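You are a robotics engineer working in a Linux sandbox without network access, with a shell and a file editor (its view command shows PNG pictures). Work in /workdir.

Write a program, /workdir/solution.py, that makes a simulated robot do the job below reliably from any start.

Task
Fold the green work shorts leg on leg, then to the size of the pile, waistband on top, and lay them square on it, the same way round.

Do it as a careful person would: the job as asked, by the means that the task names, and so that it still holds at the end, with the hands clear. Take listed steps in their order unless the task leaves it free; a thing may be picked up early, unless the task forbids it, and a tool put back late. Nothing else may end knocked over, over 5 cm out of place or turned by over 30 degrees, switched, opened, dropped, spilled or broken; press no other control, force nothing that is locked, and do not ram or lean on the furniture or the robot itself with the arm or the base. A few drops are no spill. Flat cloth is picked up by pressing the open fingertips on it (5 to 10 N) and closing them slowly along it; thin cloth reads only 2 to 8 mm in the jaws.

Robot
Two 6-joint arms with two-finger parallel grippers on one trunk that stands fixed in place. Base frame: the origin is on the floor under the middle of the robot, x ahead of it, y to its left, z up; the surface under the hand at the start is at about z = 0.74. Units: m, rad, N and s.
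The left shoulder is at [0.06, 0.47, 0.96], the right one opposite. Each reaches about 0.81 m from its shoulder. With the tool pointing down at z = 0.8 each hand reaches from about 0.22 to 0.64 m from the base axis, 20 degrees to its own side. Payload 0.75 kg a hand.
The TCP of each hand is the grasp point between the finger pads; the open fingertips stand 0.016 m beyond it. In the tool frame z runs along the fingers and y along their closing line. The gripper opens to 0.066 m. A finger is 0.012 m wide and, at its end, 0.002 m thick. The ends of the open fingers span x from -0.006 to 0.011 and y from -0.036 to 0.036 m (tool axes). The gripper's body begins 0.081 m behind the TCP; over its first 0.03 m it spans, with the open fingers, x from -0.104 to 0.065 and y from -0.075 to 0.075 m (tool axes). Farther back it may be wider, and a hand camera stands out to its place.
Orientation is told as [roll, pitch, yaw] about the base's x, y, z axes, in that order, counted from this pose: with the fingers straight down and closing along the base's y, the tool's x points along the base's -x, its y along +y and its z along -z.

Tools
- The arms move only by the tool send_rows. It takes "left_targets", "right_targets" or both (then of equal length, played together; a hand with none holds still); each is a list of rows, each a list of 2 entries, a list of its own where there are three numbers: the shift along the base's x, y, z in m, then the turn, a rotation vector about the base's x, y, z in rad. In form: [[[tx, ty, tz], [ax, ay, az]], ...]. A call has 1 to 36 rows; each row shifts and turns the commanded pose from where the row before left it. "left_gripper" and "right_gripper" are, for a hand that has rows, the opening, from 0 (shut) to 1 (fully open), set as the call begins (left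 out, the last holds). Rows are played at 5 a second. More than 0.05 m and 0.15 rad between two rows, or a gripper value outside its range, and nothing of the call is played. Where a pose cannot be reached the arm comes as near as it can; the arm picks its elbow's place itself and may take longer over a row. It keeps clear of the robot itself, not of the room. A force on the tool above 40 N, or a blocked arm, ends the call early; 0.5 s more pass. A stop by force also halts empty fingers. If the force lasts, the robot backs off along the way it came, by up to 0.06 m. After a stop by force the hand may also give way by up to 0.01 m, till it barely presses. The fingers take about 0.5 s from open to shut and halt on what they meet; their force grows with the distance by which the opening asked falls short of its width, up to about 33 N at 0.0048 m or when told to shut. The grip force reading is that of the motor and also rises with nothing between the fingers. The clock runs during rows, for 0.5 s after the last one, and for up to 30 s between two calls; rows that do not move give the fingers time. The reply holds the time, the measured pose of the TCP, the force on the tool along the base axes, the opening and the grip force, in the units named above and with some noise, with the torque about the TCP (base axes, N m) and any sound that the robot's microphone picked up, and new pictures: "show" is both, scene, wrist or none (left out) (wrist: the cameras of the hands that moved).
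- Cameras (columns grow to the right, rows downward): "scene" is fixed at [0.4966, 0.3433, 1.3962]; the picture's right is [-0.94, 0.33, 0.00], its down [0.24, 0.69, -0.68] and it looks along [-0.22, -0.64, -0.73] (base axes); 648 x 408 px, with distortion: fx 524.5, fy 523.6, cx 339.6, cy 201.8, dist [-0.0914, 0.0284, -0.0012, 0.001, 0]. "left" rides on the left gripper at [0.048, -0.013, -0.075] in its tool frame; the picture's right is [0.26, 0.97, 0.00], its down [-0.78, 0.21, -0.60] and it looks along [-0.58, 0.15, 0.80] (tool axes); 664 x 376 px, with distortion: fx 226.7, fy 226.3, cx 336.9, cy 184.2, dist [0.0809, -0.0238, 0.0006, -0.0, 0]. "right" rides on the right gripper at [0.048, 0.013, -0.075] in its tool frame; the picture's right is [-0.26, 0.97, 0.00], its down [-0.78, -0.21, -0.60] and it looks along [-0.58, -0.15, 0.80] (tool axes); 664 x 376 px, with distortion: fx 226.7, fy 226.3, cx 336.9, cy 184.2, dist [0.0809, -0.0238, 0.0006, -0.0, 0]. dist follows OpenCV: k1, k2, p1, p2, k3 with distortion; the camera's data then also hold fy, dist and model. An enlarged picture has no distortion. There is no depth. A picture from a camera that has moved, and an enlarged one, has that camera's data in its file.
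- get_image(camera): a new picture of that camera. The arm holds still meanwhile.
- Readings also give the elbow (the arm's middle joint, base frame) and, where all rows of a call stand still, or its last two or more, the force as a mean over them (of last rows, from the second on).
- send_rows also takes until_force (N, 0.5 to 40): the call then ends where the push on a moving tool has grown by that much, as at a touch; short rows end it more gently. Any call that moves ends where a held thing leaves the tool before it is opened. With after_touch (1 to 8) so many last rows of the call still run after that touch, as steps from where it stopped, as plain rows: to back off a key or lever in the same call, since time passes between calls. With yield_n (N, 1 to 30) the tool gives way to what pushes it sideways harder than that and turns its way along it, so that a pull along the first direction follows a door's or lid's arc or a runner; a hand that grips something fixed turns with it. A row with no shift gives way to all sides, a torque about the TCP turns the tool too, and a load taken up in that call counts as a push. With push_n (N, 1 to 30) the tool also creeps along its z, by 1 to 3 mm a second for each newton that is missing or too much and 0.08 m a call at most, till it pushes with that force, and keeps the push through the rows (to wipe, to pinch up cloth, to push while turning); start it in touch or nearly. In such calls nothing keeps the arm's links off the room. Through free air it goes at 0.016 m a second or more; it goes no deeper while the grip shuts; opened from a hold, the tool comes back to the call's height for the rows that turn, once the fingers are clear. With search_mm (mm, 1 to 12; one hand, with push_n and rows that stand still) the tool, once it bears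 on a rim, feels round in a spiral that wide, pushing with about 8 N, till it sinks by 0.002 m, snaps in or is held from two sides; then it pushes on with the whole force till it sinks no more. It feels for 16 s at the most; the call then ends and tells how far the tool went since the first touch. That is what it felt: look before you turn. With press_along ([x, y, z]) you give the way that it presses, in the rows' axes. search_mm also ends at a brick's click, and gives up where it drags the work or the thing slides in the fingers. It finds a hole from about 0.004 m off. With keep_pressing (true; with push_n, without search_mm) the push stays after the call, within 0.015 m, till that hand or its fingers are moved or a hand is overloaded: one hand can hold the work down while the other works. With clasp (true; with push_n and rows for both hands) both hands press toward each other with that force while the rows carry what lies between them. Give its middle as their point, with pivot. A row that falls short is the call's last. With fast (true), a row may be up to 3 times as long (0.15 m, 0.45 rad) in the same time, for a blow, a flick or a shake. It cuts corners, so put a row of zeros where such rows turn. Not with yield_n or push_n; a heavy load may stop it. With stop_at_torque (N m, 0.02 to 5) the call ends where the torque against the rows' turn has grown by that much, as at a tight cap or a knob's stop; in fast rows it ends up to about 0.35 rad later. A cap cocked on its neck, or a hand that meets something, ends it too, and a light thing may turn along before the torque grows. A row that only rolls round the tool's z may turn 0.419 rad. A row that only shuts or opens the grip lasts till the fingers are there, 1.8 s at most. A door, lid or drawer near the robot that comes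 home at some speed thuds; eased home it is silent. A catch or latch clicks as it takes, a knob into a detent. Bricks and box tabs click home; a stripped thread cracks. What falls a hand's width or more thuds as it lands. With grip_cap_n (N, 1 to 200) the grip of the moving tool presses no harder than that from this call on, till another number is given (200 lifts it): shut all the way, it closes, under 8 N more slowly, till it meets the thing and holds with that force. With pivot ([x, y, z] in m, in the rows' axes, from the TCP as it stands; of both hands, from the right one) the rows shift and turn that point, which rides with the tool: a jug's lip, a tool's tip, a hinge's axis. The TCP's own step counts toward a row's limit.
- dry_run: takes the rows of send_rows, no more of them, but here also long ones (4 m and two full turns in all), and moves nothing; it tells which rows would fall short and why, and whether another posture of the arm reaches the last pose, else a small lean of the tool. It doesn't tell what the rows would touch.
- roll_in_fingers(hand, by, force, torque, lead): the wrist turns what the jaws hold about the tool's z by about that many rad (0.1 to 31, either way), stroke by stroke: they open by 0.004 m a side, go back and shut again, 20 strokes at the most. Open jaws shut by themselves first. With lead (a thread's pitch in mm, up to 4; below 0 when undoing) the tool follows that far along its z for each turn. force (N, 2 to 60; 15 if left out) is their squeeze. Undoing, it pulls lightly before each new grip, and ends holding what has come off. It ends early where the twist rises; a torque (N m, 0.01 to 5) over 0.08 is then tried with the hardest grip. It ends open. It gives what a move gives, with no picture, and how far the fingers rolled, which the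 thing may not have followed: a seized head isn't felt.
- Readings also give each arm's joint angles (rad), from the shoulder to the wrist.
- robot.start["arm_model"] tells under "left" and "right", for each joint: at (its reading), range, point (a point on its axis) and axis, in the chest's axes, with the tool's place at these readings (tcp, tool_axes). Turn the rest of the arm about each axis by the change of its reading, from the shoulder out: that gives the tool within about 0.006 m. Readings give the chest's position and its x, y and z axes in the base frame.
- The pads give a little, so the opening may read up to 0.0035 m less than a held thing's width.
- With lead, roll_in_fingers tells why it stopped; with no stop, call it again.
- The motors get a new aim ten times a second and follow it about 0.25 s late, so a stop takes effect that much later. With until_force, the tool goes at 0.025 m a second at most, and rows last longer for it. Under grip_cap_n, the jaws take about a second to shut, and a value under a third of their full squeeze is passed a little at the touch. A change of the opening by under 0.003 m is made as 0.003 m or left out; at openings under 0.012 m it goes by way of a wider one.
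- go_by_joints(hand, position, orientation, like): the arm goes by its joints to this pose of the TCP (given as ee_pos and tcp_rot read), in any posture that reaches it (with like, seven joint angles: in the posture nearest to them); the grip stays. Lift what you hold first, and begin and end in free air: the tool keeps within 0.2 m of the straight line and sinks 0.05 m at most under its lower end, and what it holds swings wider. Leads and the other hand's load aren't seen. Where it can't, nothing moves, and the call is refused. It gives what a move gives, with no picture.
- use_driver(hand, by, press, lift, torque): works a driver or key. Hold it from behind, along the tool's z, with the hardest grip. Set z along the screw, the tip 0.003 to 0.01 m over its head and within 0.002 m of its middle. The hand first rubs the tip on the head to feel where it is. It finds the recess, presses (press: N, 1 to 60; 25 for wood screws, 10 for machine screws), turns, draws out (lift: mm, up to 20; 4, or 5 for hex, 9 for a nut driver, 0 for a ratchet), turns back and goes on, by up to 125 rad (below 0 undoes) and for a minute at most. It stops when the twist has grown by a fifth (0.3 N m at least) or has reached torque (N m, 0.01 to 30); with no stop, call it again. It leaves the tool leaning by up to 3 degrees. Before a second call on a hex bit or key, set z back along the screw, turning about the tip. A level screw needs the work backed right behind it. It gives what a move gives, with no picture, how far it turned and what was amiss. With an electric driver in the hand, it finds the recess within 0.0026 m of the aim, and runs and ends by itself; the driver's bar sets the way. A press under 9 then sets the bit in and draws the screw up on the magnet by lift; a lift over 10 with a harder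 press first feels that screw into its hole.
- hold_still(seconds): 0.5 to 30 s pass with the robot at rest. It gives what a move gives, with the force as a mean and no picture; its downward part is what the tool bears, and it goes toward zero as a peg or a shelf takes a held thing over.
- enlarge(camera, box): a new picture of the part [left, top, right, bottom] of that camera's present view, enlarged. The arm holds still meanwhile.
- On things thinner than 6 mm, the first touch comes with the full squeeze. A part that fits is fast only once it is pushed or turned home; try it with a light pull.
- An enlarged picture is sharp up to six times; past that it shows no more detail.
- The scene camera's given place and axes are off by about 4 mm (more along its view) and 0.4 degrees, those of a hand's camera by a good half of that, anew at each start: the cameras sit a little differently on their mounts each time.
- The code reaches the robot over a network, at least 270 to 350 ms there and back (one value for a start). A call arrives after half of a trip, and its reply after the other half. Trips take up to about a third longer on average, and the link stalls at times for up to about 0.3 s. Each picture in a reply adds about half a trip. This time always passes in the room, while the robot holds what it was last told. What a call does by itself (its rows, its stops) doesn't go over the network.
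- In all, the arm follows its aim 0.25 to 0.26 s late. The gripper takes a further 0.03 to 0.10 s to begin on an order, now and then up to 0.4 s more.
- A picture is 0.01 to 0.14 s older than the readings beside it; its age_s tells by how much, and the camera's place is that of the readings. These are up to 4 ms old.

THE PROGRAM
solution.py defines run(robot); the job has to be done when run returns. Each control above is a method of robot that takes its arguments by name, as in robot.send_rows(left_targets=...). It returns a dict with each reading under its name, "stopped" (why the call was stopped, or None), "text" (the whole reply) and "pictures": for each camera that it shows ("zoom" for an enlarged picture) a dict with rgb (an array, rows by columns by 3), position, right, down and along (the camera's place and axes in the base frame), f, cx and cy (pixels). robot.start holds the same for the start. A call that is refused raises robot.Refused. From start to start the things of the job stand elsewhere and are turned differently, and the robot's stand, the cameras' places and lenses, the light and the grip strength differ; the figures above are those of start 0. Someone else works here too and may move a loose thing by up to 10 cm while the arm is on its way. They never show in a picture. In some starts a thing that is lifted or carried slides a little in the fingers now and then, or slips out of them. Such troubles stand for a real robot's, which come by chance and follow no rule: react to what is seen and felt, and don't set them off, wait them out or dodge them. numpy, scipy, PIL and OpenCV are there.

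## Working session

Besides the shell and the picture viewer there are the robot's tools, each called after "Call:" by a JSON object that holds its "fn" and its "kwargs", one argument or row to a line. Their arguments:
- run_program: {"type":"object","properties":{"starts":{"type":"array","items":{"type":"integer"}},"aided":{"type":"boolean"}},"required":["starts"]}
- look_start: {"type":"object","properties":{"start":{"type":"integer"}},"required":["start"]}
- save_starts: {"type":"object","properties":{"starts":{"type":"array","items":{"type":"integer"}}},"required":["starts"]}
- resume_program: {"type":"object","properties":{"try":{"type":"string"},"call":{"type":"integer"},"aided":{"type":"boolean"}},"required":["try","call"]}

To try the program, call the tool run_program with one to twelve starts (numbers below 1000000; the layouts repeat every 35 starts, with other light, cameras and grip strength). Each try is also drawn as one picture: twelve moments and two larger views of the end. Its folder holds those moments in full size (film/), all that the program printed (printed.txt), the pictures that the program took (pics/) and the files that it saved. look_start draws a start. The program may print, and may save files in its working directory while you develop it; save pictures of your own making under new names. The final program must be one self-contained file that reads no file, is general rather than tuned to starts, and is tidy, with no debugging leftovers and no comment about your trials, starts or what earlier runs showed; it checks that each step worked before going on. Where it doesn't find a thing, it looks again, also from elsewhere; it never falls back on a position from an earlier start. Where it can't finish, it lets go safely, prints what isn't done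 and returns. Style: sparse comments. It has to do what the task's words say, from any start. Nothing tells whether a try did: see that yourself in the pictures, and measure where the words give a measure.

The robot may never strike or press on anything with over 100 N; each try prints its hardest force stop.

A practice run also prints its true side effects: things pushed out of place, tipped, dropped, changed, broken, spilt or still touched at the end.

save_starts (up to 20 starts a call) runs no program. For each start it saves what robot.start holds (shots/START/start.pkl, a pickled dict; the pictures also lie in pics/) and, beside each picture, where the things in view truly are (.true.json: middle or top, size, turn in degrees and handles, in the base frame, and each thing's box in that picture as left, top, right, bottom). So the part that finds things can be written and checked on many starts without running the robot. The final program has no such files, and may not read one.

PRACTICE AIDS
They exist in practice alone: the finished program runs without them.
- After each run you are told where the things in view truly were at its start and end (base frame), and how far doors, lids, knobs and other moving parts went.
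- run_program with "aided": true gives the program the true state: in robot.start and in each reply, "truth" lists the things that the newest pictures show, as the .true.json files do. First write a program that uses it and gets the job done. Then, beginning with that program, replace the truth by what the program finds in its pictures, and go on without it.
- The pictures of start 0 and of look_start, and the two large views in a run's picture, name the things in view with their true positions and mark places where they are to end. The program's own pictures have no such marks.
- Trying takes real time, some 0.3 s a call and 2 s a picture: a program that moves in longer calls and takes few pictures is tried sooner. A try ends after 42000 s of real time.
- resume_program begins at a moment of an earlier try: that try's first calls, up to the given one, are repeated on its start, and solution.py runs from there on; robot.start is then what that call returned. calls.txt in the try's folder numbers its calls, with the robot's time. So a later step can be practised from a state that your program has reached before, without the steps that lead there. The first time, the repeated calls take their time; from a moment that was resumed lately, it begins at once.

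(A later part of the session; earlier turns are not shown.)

View /workdir/dev/sheet0.png

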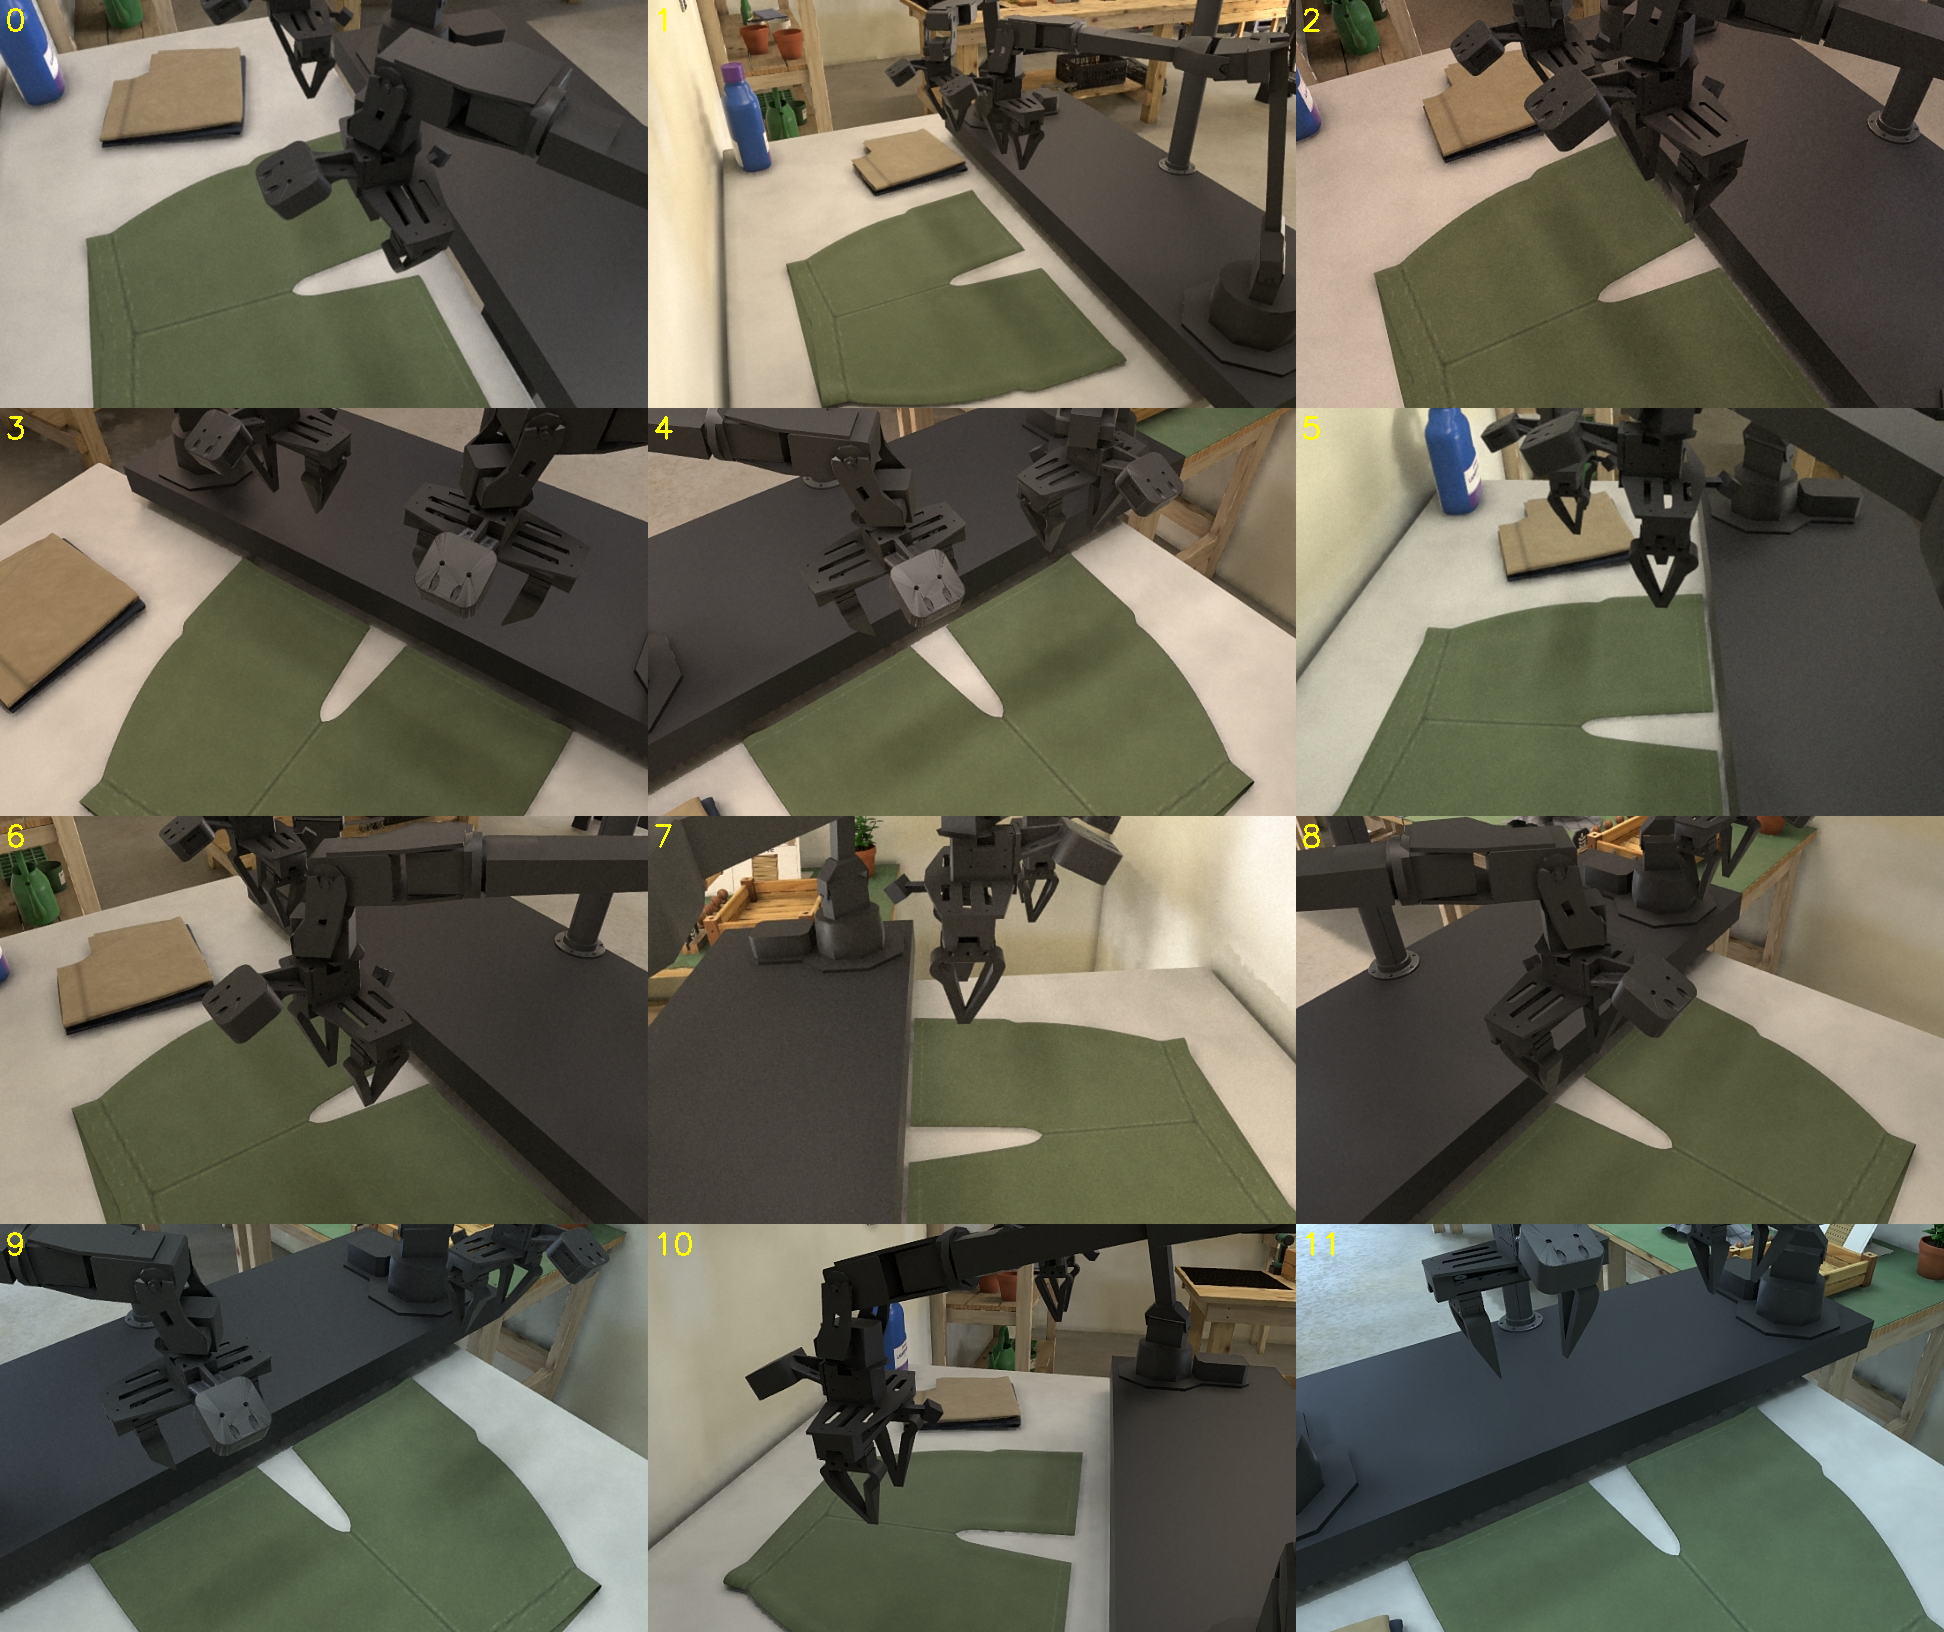

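View /workdir/dev/sheet1.png

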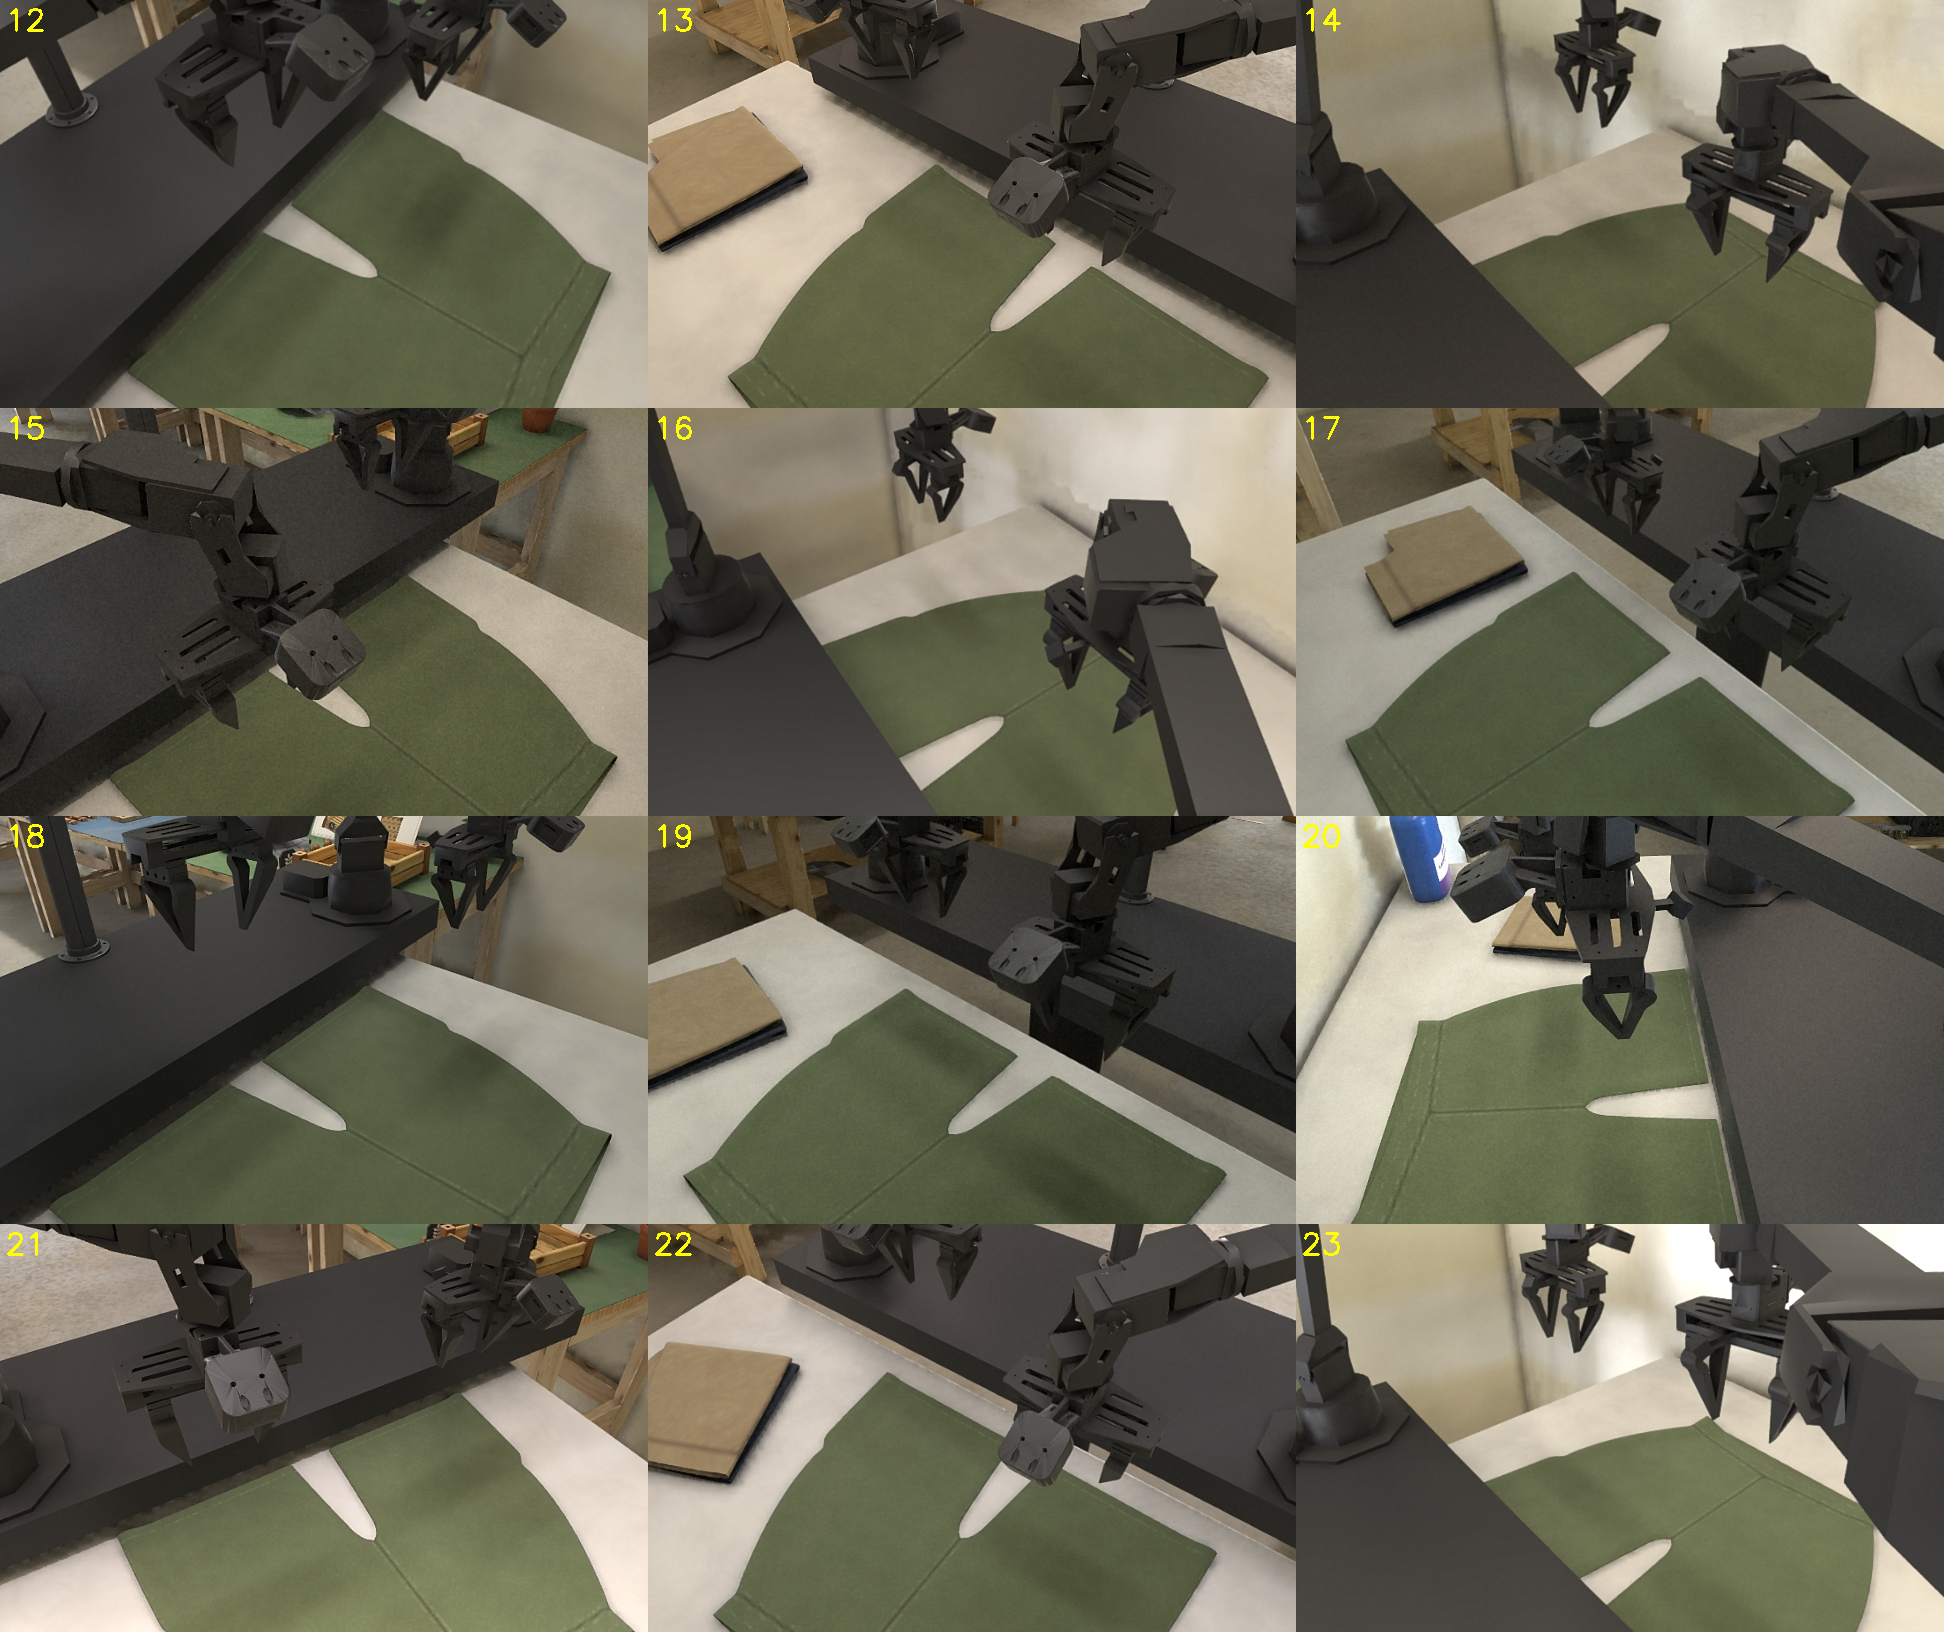

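View /workdir/dev/sheet2.png

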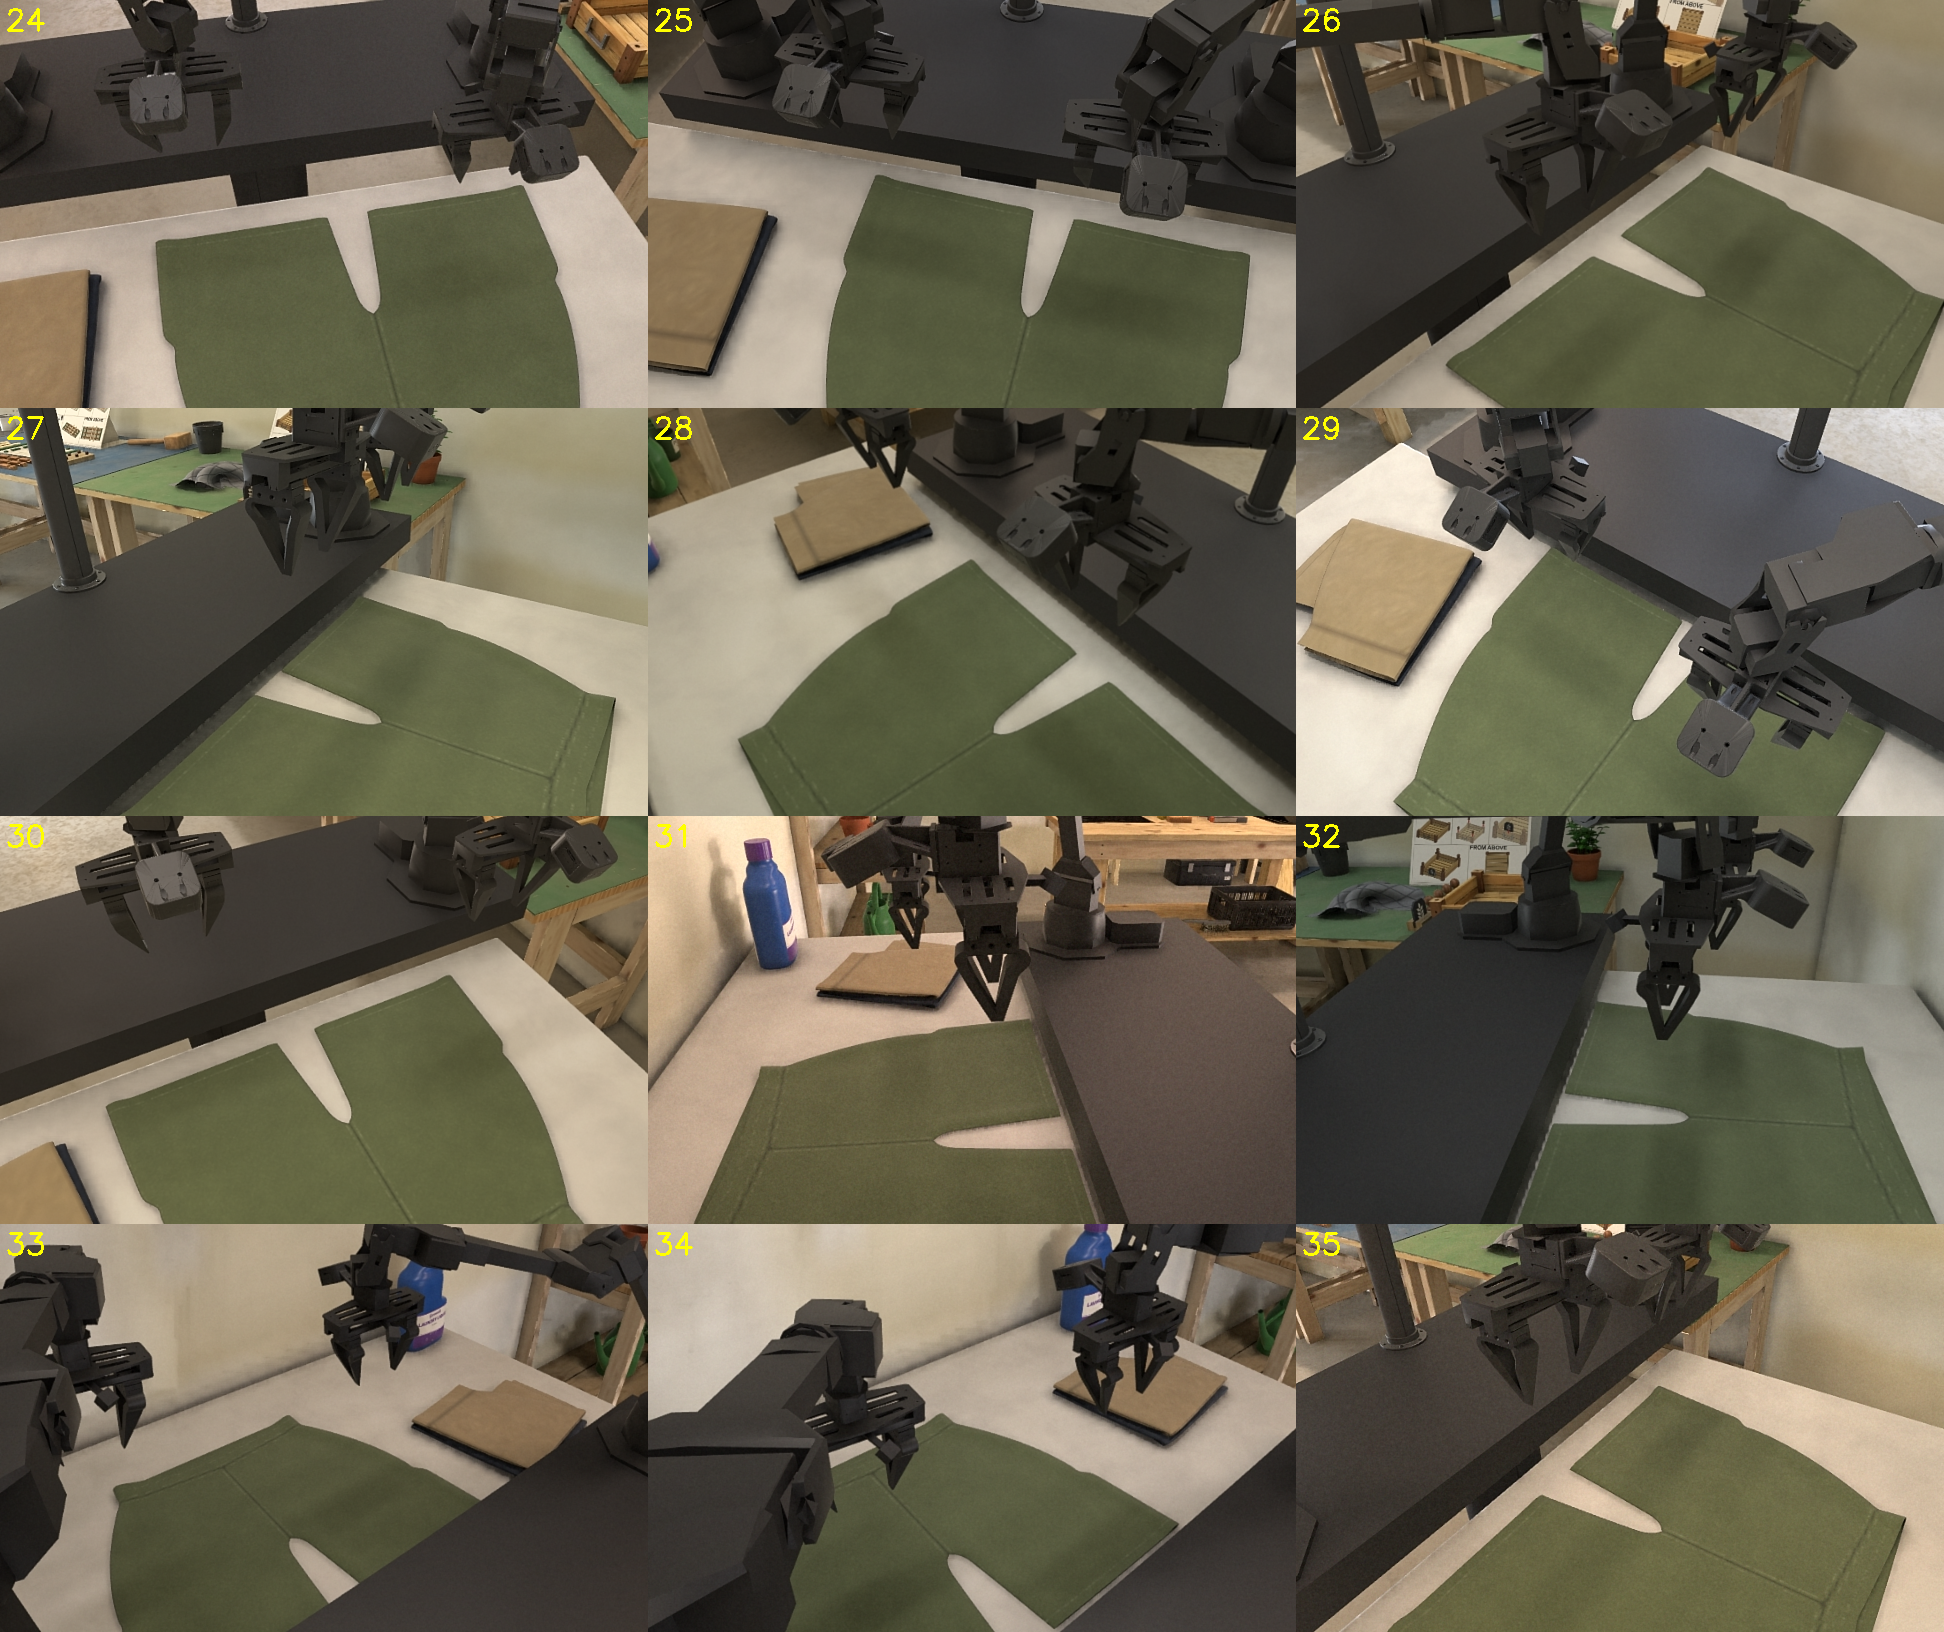

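```bash
cd /workdir; cat > dev/tr.py <<'E'
import pickle, json, numpy as np, cv2, sys
for s in range(38):
    d=pickle.load(open(f'shots/{s}/start.pkl','rb'))
    T={}
    for c in ['scene','left','right']:
        for th in json.load(open(f'shots/{s}/pics/000_{c}.true.json'))['things']:
            T[th['name']]=th
    p=d['pictures']['scene']
    for th in T.values():
        if 'own_corners' not in th:
            print('   ',{k:v for k,v in th.items() if k!='box'}); continue
        c=np.array(th['own_corners'])
        v=np.array(th['neck'])-th['centre']
        print(s,th['centre'],'ang %.1f'%np.degrees(np.arctan2(v[1],v[0])),'hem %.3f waist %.3f len %.3f'%(np.linalg.norm(c[0]-c[1]),np.linalg.norm(c[2]-c[3]),np.linalg.norm((c[0]+c[1]-c[2]-c[3])/2)),p['position'],p['f'],d['left_ee_pos'],d['right_ee_pos'])
E
python3 dev/tr.py
```

```text
0 [0.468, -0.08, 0.743] ang 0.0 hem 0.634 waist 0.393 len 0.479 [0.4966 0.3433 1.3962] 524.5 [0.3491, 0.0572, 0.9955] [0.3474, -0.233, 1.0076]
1 [0.468, 0.079, 0.743] ang 1.4 hem 0.634 waist 0.393 len 0.479 [0.6838 0.8439 1.4286] 524.5 [0.3237, 0.1442, 1.0426] [0.3394, -0.1004, 1.009]
    {'name': 'folded work shorts', 'centre': [0.356, -0.491, 0.764], 'size': [0.317, 0.278, 0.016], 'yaw': -82.0, 'tilt': 0, 'foot_top_z': [0.756, 0.772]}
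2 [0.418, 0.02, 0.743] ang 0.0 hem 0.634 waist 0.393 len 0.479 [0.5152 0.4084 1.3989] 524.5 [0.3302, 0.1292, 1.0578] [0.3371, -0.108, 0.9895]
3 [0.418, 0.02, 0.743] ang 0.0 hem 0.634 waist 0.393 len 0.479 [0.6531 0.2463 1.4399] 524.5 [0.3122, 0.1684, 1.0587] [0.2791, -0.0795, 1.0586]
4 [0.418, -0.03, 0.743] ang 0.0 hem 0.634 waist 0.393 len 0.480 [ 0.6609 -0.281   1.4051] 524.5 [0.3423, 0.0916, 1.0067] [0.3267, -0.1373, 0.9974]
5 [0.418, 0.02, 0.743] ang 0.0 hem 0.634 waist 0.393 len 0.479 [0.277  0.4907 1.3295] 524.5 [0.2718, 0.1011, 1.0607] [0.3818, -0.1698, 0.9791]
    {'name': 'folded work shorts', 'centre': [0.455, -0.512, 0.748], 'size': [0.317, 0.278, 0.016], 'yaw': -72.0, 'tilt': 0, 'foot_top_z': [0.737, 0.758]}
6 [0.418, 0.02, 0.743] ang 0.0 hem 0.634 waist 0.393 len 0.480 [0.589  0.4479 1.3328] 524.5 [0.3909, 0.1484, 0.9734] [0.3387, -0.1033, 1.0151]
7 [0.418, 0.02, 0.743] ang 0.0 hem 0.634 waist 0.393 len 0.479 [ 0.2474 -0.5043  1.2991] 524.5 [0.368, 0.1995, 1.0252] [0.2662, -0.1154, 1.0687]
8 [0.418, 0.02, 0.743] ang 0.0 hem 0.634 waist 0.393 len 0.479 [ 0.5779 -0.3737  1.3622] 524.5 [0.304, 0.1823, 1.0723] [0.3321, -0.1216, 1.0109]
9 [0.418, 0.02, 0.743] ang 0.0 hem 0.634 waist 0.393 len 0.479 [ 0.6966 -0.2627  1.3751] 524.5 [0.3839, 0.227, 1.0285] [0.3271, -0.1358, 0.9977]
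10 [0.468, 0.12, 0.743] ang 0.0 hem 0.634 waist 0.393 len 0.480 [0.2269 0.7897 1.2624] 524.5 [0.4181, 0.3795, 0.9848] [0.2866, -0.0448, 1.0761]
11 [0.418, -0.03, 0.743] ang 0.0 hem 0.634 waist 0.393 len 0.479 [ 0.719  -0.3252  1.331 ] 524.5 [0.2664, 0.1151, 1.0695] [0.3083, -0.1751, 1.0766]
12 [0.418, 0.07, 0.743] ang 0.0 hem 0.634 waist 0.393 len 0.479 [ 0.549  -0.2897  1.4066] 524.5 [0.3626, 0.2082, 1.0123] [0.2868, -0.0449, 1.076]
13 [0.447, 0.082, 0.743] ang -3.3 hem 0.634 waist 0.393 len 0.478 [0.7122 0.3317 1.3666] 522.2 [0.3789, 0.1773, 0.9809] [0.3207, -0.1506, 1.0371]
14 [0.418, 0.02, 0.743] ang 0.0 hem 0.634 waist 0.393 len 0.479 [-0.0308 -0.3511  1.3378] 524.5 [0.4093, 0.2308, 1.0041] [0.3376, -0.1063, 0.9754]
15 [0.418, -0.03, 0.743] ang 0.0 hem 0.634 waist 0.393 len 0.479 [ 0.6625 -0.3839  1.3735] 524.5 [0.2758, 0.0907, 1.0715] [0.4014, -0.2243, 1.0007]
    {'name': 'folded work shorts', 'centre': [0.369, -0.558, 0.748], 'size': [0.317, 0.278, 0.016], 'yaw': -89.0, 'tilt': 0, 'foot_top_z': [0.737, 0.758]}
16 [0.418, 0.07, 0.743] ang 0.0 hem 0.634 waist 0.393 len 0.479 [ 0.0537 -0.3168  1.4376] 524.5 [0.4114, 0.3244, 0.9966] [0.3343, -0.1171, 1.0157]
    {'name': 'folded work shorts', 'centre': [0.362, -0.46, 0.748], 'size': [0.317, 0.278, 0.016], 'yaw': -71.0, 'tilt': 0, 'foot_top_z': [0.737, 0.758]}
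17 [0.518, 0.12, 0.743] ang 0.0 hem 0.634 waist 0.393 len 0.480 [0.7023 0.5173 1.3602] 524.5 [0.362, 0.2962, 0.979] [0.286, -0.0455, 0.9474]
18 [0.418, 0.02, 0.743] ang 0.0 hem 0.634 waist 0.393 len 0.480 [ 0.6634 -0.3675  1.2602] 524.5 [0.4106, 0.2261, 1.0005] [0.28, -0.0739, 1.0467]
19 [0.518, 0.12, 0.743] ang 0.0 hem 0.634 waist 0.393 len 0.480 [0.7836 0.4864 1.3123] 524.5 [0.4235, 0.2773, 0.9784] [0.3529, -0.0284, 1.005]
20 [0.418, 0.02, 0.743] ang 0.0 hem 0.634 waist 0.393 len 0.479 [0.3261 0.4935 1.3651] 524.5 [0.3198, 0.1528, 1.0654] [0.3911, -0.1458, 0.9741]
    {'name': 'folded work shorts', 'centre': [0.38, -0.493, 0.748], 'size': [0.317, 0.278, 0.016], 'yaw': -104.0, 'tilt': 0, 'foot_top_z': [0.737, 0.758]}
21 [0.418, -0.03, 0.743] ang 0.0 hem 0.634 waist 0.393 len 0.479 [ 0.7211 -0.2895  1.362 ] 524.5 [0.3314, 0.1239, 0.9851] [0.3631, -0.2078, 1.0253]
22 [0.468, 0.07, 0.743] ang 0.0 hem 0.634 waist 0.393 len 0.480 [0.6794 0.309  1.434 ] 524.5 [0.3697, 0.1958, 0.9832] [0.2794, -0.0779, 1.0425]
23 [0.418, -0.03, 0.743] ang 0.0 hem 0.634 waist 0.393 len 0.479 [-0.0414 -0.4233  1.3186] 524.5 [0.3232, 0.1461, 1.0371] [0.3099, -0.1706, 1.0592]
24 [0.518, 0.12, 0.743] ang 0.0 hem 0.634 waist 0.393 len 0.480 [ 8.222e-01 -6.000e-04  1.421e+00] 524.5 [0.4287, 0.2578, 0.9747] [0.3413, -0.0932, 1.0084]
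    {'name': 'folded work shorts', 'centre': [0.446, -0.443, 0.748], 'size': [0.317, 0.278, 0.016], 'yaw': -91.0, 'tilt': 0, 'foot_top_z': [0.737, 0.758]}
25 [0.461, 0.129, 0.743] ang -2.4 hem 0.635 waist 0.392 len 0.479 [0.7351 0.1531 1.4544] 524.5 [0.361, 0.2105, 1.0036] [0.3425, -0.0894, 1.0218]
26 [0.469, 0.133, 0.743] ang -1.9 hem 0.634 waist 0.392 len 0.479 [ 0.6721 -0.3797  1.2901] 524.5 [0.412, 0.2151, 0.9926] [0.3482, -0.0633, 0.9847]
    {'name': 'folded work shorts', 'centre': [0.37, -0.455, 0.748], 'size': [0.317, 0.278, 0.016], 'yaw': -93.0, 'tilt': 0, 'foot_top_z': [0.737, 0.758]}
27 [0.418, 0.02, 0.743] ang 0.0 hem 0.634 waist 0.393 len 0.480 [ 0.5835 -0.4968  1.2365] 524.5 [0.3313, 0.1259, 1.0522] [0.3388, -0.1042, 1.0443]
28 [0.47, 0.022, 0.743] ang -0.5 hem 0.634 waist 0.393 len 0.479 [0.6654 0.3296 1.3699] 524.5 [0.3428, 0.088, 1.0065] [0.4021, -0.2494, 1.0174]
    {'name': 'folded work shorts', 'centre': [0.334, -0.568, 0.748], 'size': [0.317, 0.278, 0.016], 'yaw': -99.0, 'tilt': 0, 'foot_top_z': [0.737, 0.758]}
29 [0.418, 0.02, 0.743] ang 0.0 hem 0.634 waist 0.393 len 0.479 [0.63   0.2025 1.46  ] 524.5 [0.3821, 0.17, 0.968] [0.3314, -0.1248, 1.0037]
    {'name': 'folded work shorts', 'centre': [0.449, -0.499, 0.764], 'size': [0.317, 0.278, 0.016], 'yaw': -73.0, 'tilt': 0, 'foot_top_z': [0.756, 0.772]}
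30 [0.468, 0.07, 0.743] ang 0.0 hem 0.634 waist 0.393 len 0.479 [ 0.7637 -0.1275  1.4072] 524.5 [0.3895, 0.29, 1.0403] [0.2779, -0.0826, 1.0507]
31 [0.418, 0.02, 0.743] ang 0.0 hem 0.634 waist 0.393 len 0.479 [0.3537 0.5782 1.2602] 524.5 [0.309, 0.1731, 1.0601] [0.3839, -0.1657, 0.9859]
    {'name': 'folded work shorts', 'centre': [0.428, -0.535, 0.748], 'size': [0.317, 0.278, 0.016], 'yaw': -109.0, 'tilt': 0, 'foot_top_z': [0.737, 0.758]}
32 [0.418, 0.02, 0.743] ang 0.0 hem 0.634 waist 0.393 len 0.480 [ 0.361  -0.5489  1.2463] 524.5 [0.3909, 0.1496, 0.978] [0.3387, -0.1016, 0.9897]
33 [0.418, 0.12, 0.743] ang 0.0 hem 0.634 waist 0.393 len 0.480 [-0.1402  0.4274  1.3952] 524.5 [0.3857, 0.3587, 1.0441] [0.3517, -0.038, 1.0179]
34 [0.455, 0.12, 0.743] ang -0.2 hem 0.634 waist 0.393 len 0.479 [-0.0188  0.3949  1.38  ] 524.5 [0.3901, 0.2393, 0.9728] [0.2828, -0.0623, 1.0296]
35 [0.468, -0.08, 0.743] ang 0.0 hem 0.634 waist 0.393 len 0.479 [ 0.6551 -0.5152  1.297 ] 524.5 [0.3467, 0.0719, 1.0057] [0.3649, -0.2044, 1.0441]
36 [0.468, 0.079, 0.743] ang 1.4 hem 0.634 waist 0.393 len 0.479 [0.6851 0.1841 1.4751] 509.3 [0.3822, 0.1703, 0.973] [0.2795, -0.0792, 1.0632]
37 [0.418, 0.02, 0.743] ang 0.0 hem 0.634 waist 0.393 len 0.479 [ 0.718  -0.0255  1.4259] 524.5 [0.3168, 0.1593, 1.0736] [0.335, -0.114, 1.018]
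```

```bash
cd /workdir; cat > dev/z.py <<'E'
import pickle, json, numpy as np, cv2, sys
def rect(p,z,x0=0.05,x1=0.95,y0=-0.85,y1=0.65,res=0.002):
    xs=np.arange(x1,x0,-res); ys=np.arange(y1,y0,-res)
    X,Y=np.meshgrid(xs,ys,indexing='ij')
    P=np.stack([X,Y,np.full_like(X,z)],-1)-p['position']
    a=P@p['along']; u=P@p['right']/a; v=P@p['down']/a
    k1,k2,p1,p2,k3=p['dist']; r2=u*u+v*v; s=1+k1*r2+k2*r2*r2
    uu=u*s+2*p1*u*v+p2*(r2+2*u*u); vv=v*s+p1*(r2+2*v*v)+2*p2*u*v
    mx=(uu*p['f']+p['cx']).astype('f4'); my=(vv*p['fy']+p['cy']).astype('f4')
    mx[(a<0.02)|(r2>3.2)]=-10
    return cv2.remap(p['rgb'],mx,my,cv2.INTER_LINEAR)
if __name__=='__main__':
    ims=[]
    for s in [29,1,17,6,28,31]:
        d=pickle.load(open(f'shots/{s}/start.pkl','rb'))
        ims.append(rect(d['pictures']['scene'],0.743))
    cv2.imwrite('dev/o.png',np.vstack([np.hstack(ims[i:i+2]) for i in (0,2,4)])[...,::-1])
    d=pickle.load(open(f'shots/29/start.pkl','rb'))
    a=cv2.resize(d['pictures']['scene']['rgb'][90:300,0:210],None,fx=4,fy=4,interpolation=cv2.INTER_CUBIC)
    d=pickle.load(open(f'shots/22/start.pkl','rb'))
    b=cv2.resize(d['pictures']['scene']['rgb'][90:300,0:210],None,fx=4,fy=4,interpolation=cv2.INTER_CUBIC)
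    cv2.imwrite('dev/o2.png',np.hstack([a,b])[...,::-1])
E
python3 dev/z.py
```

```text
(no output)
```

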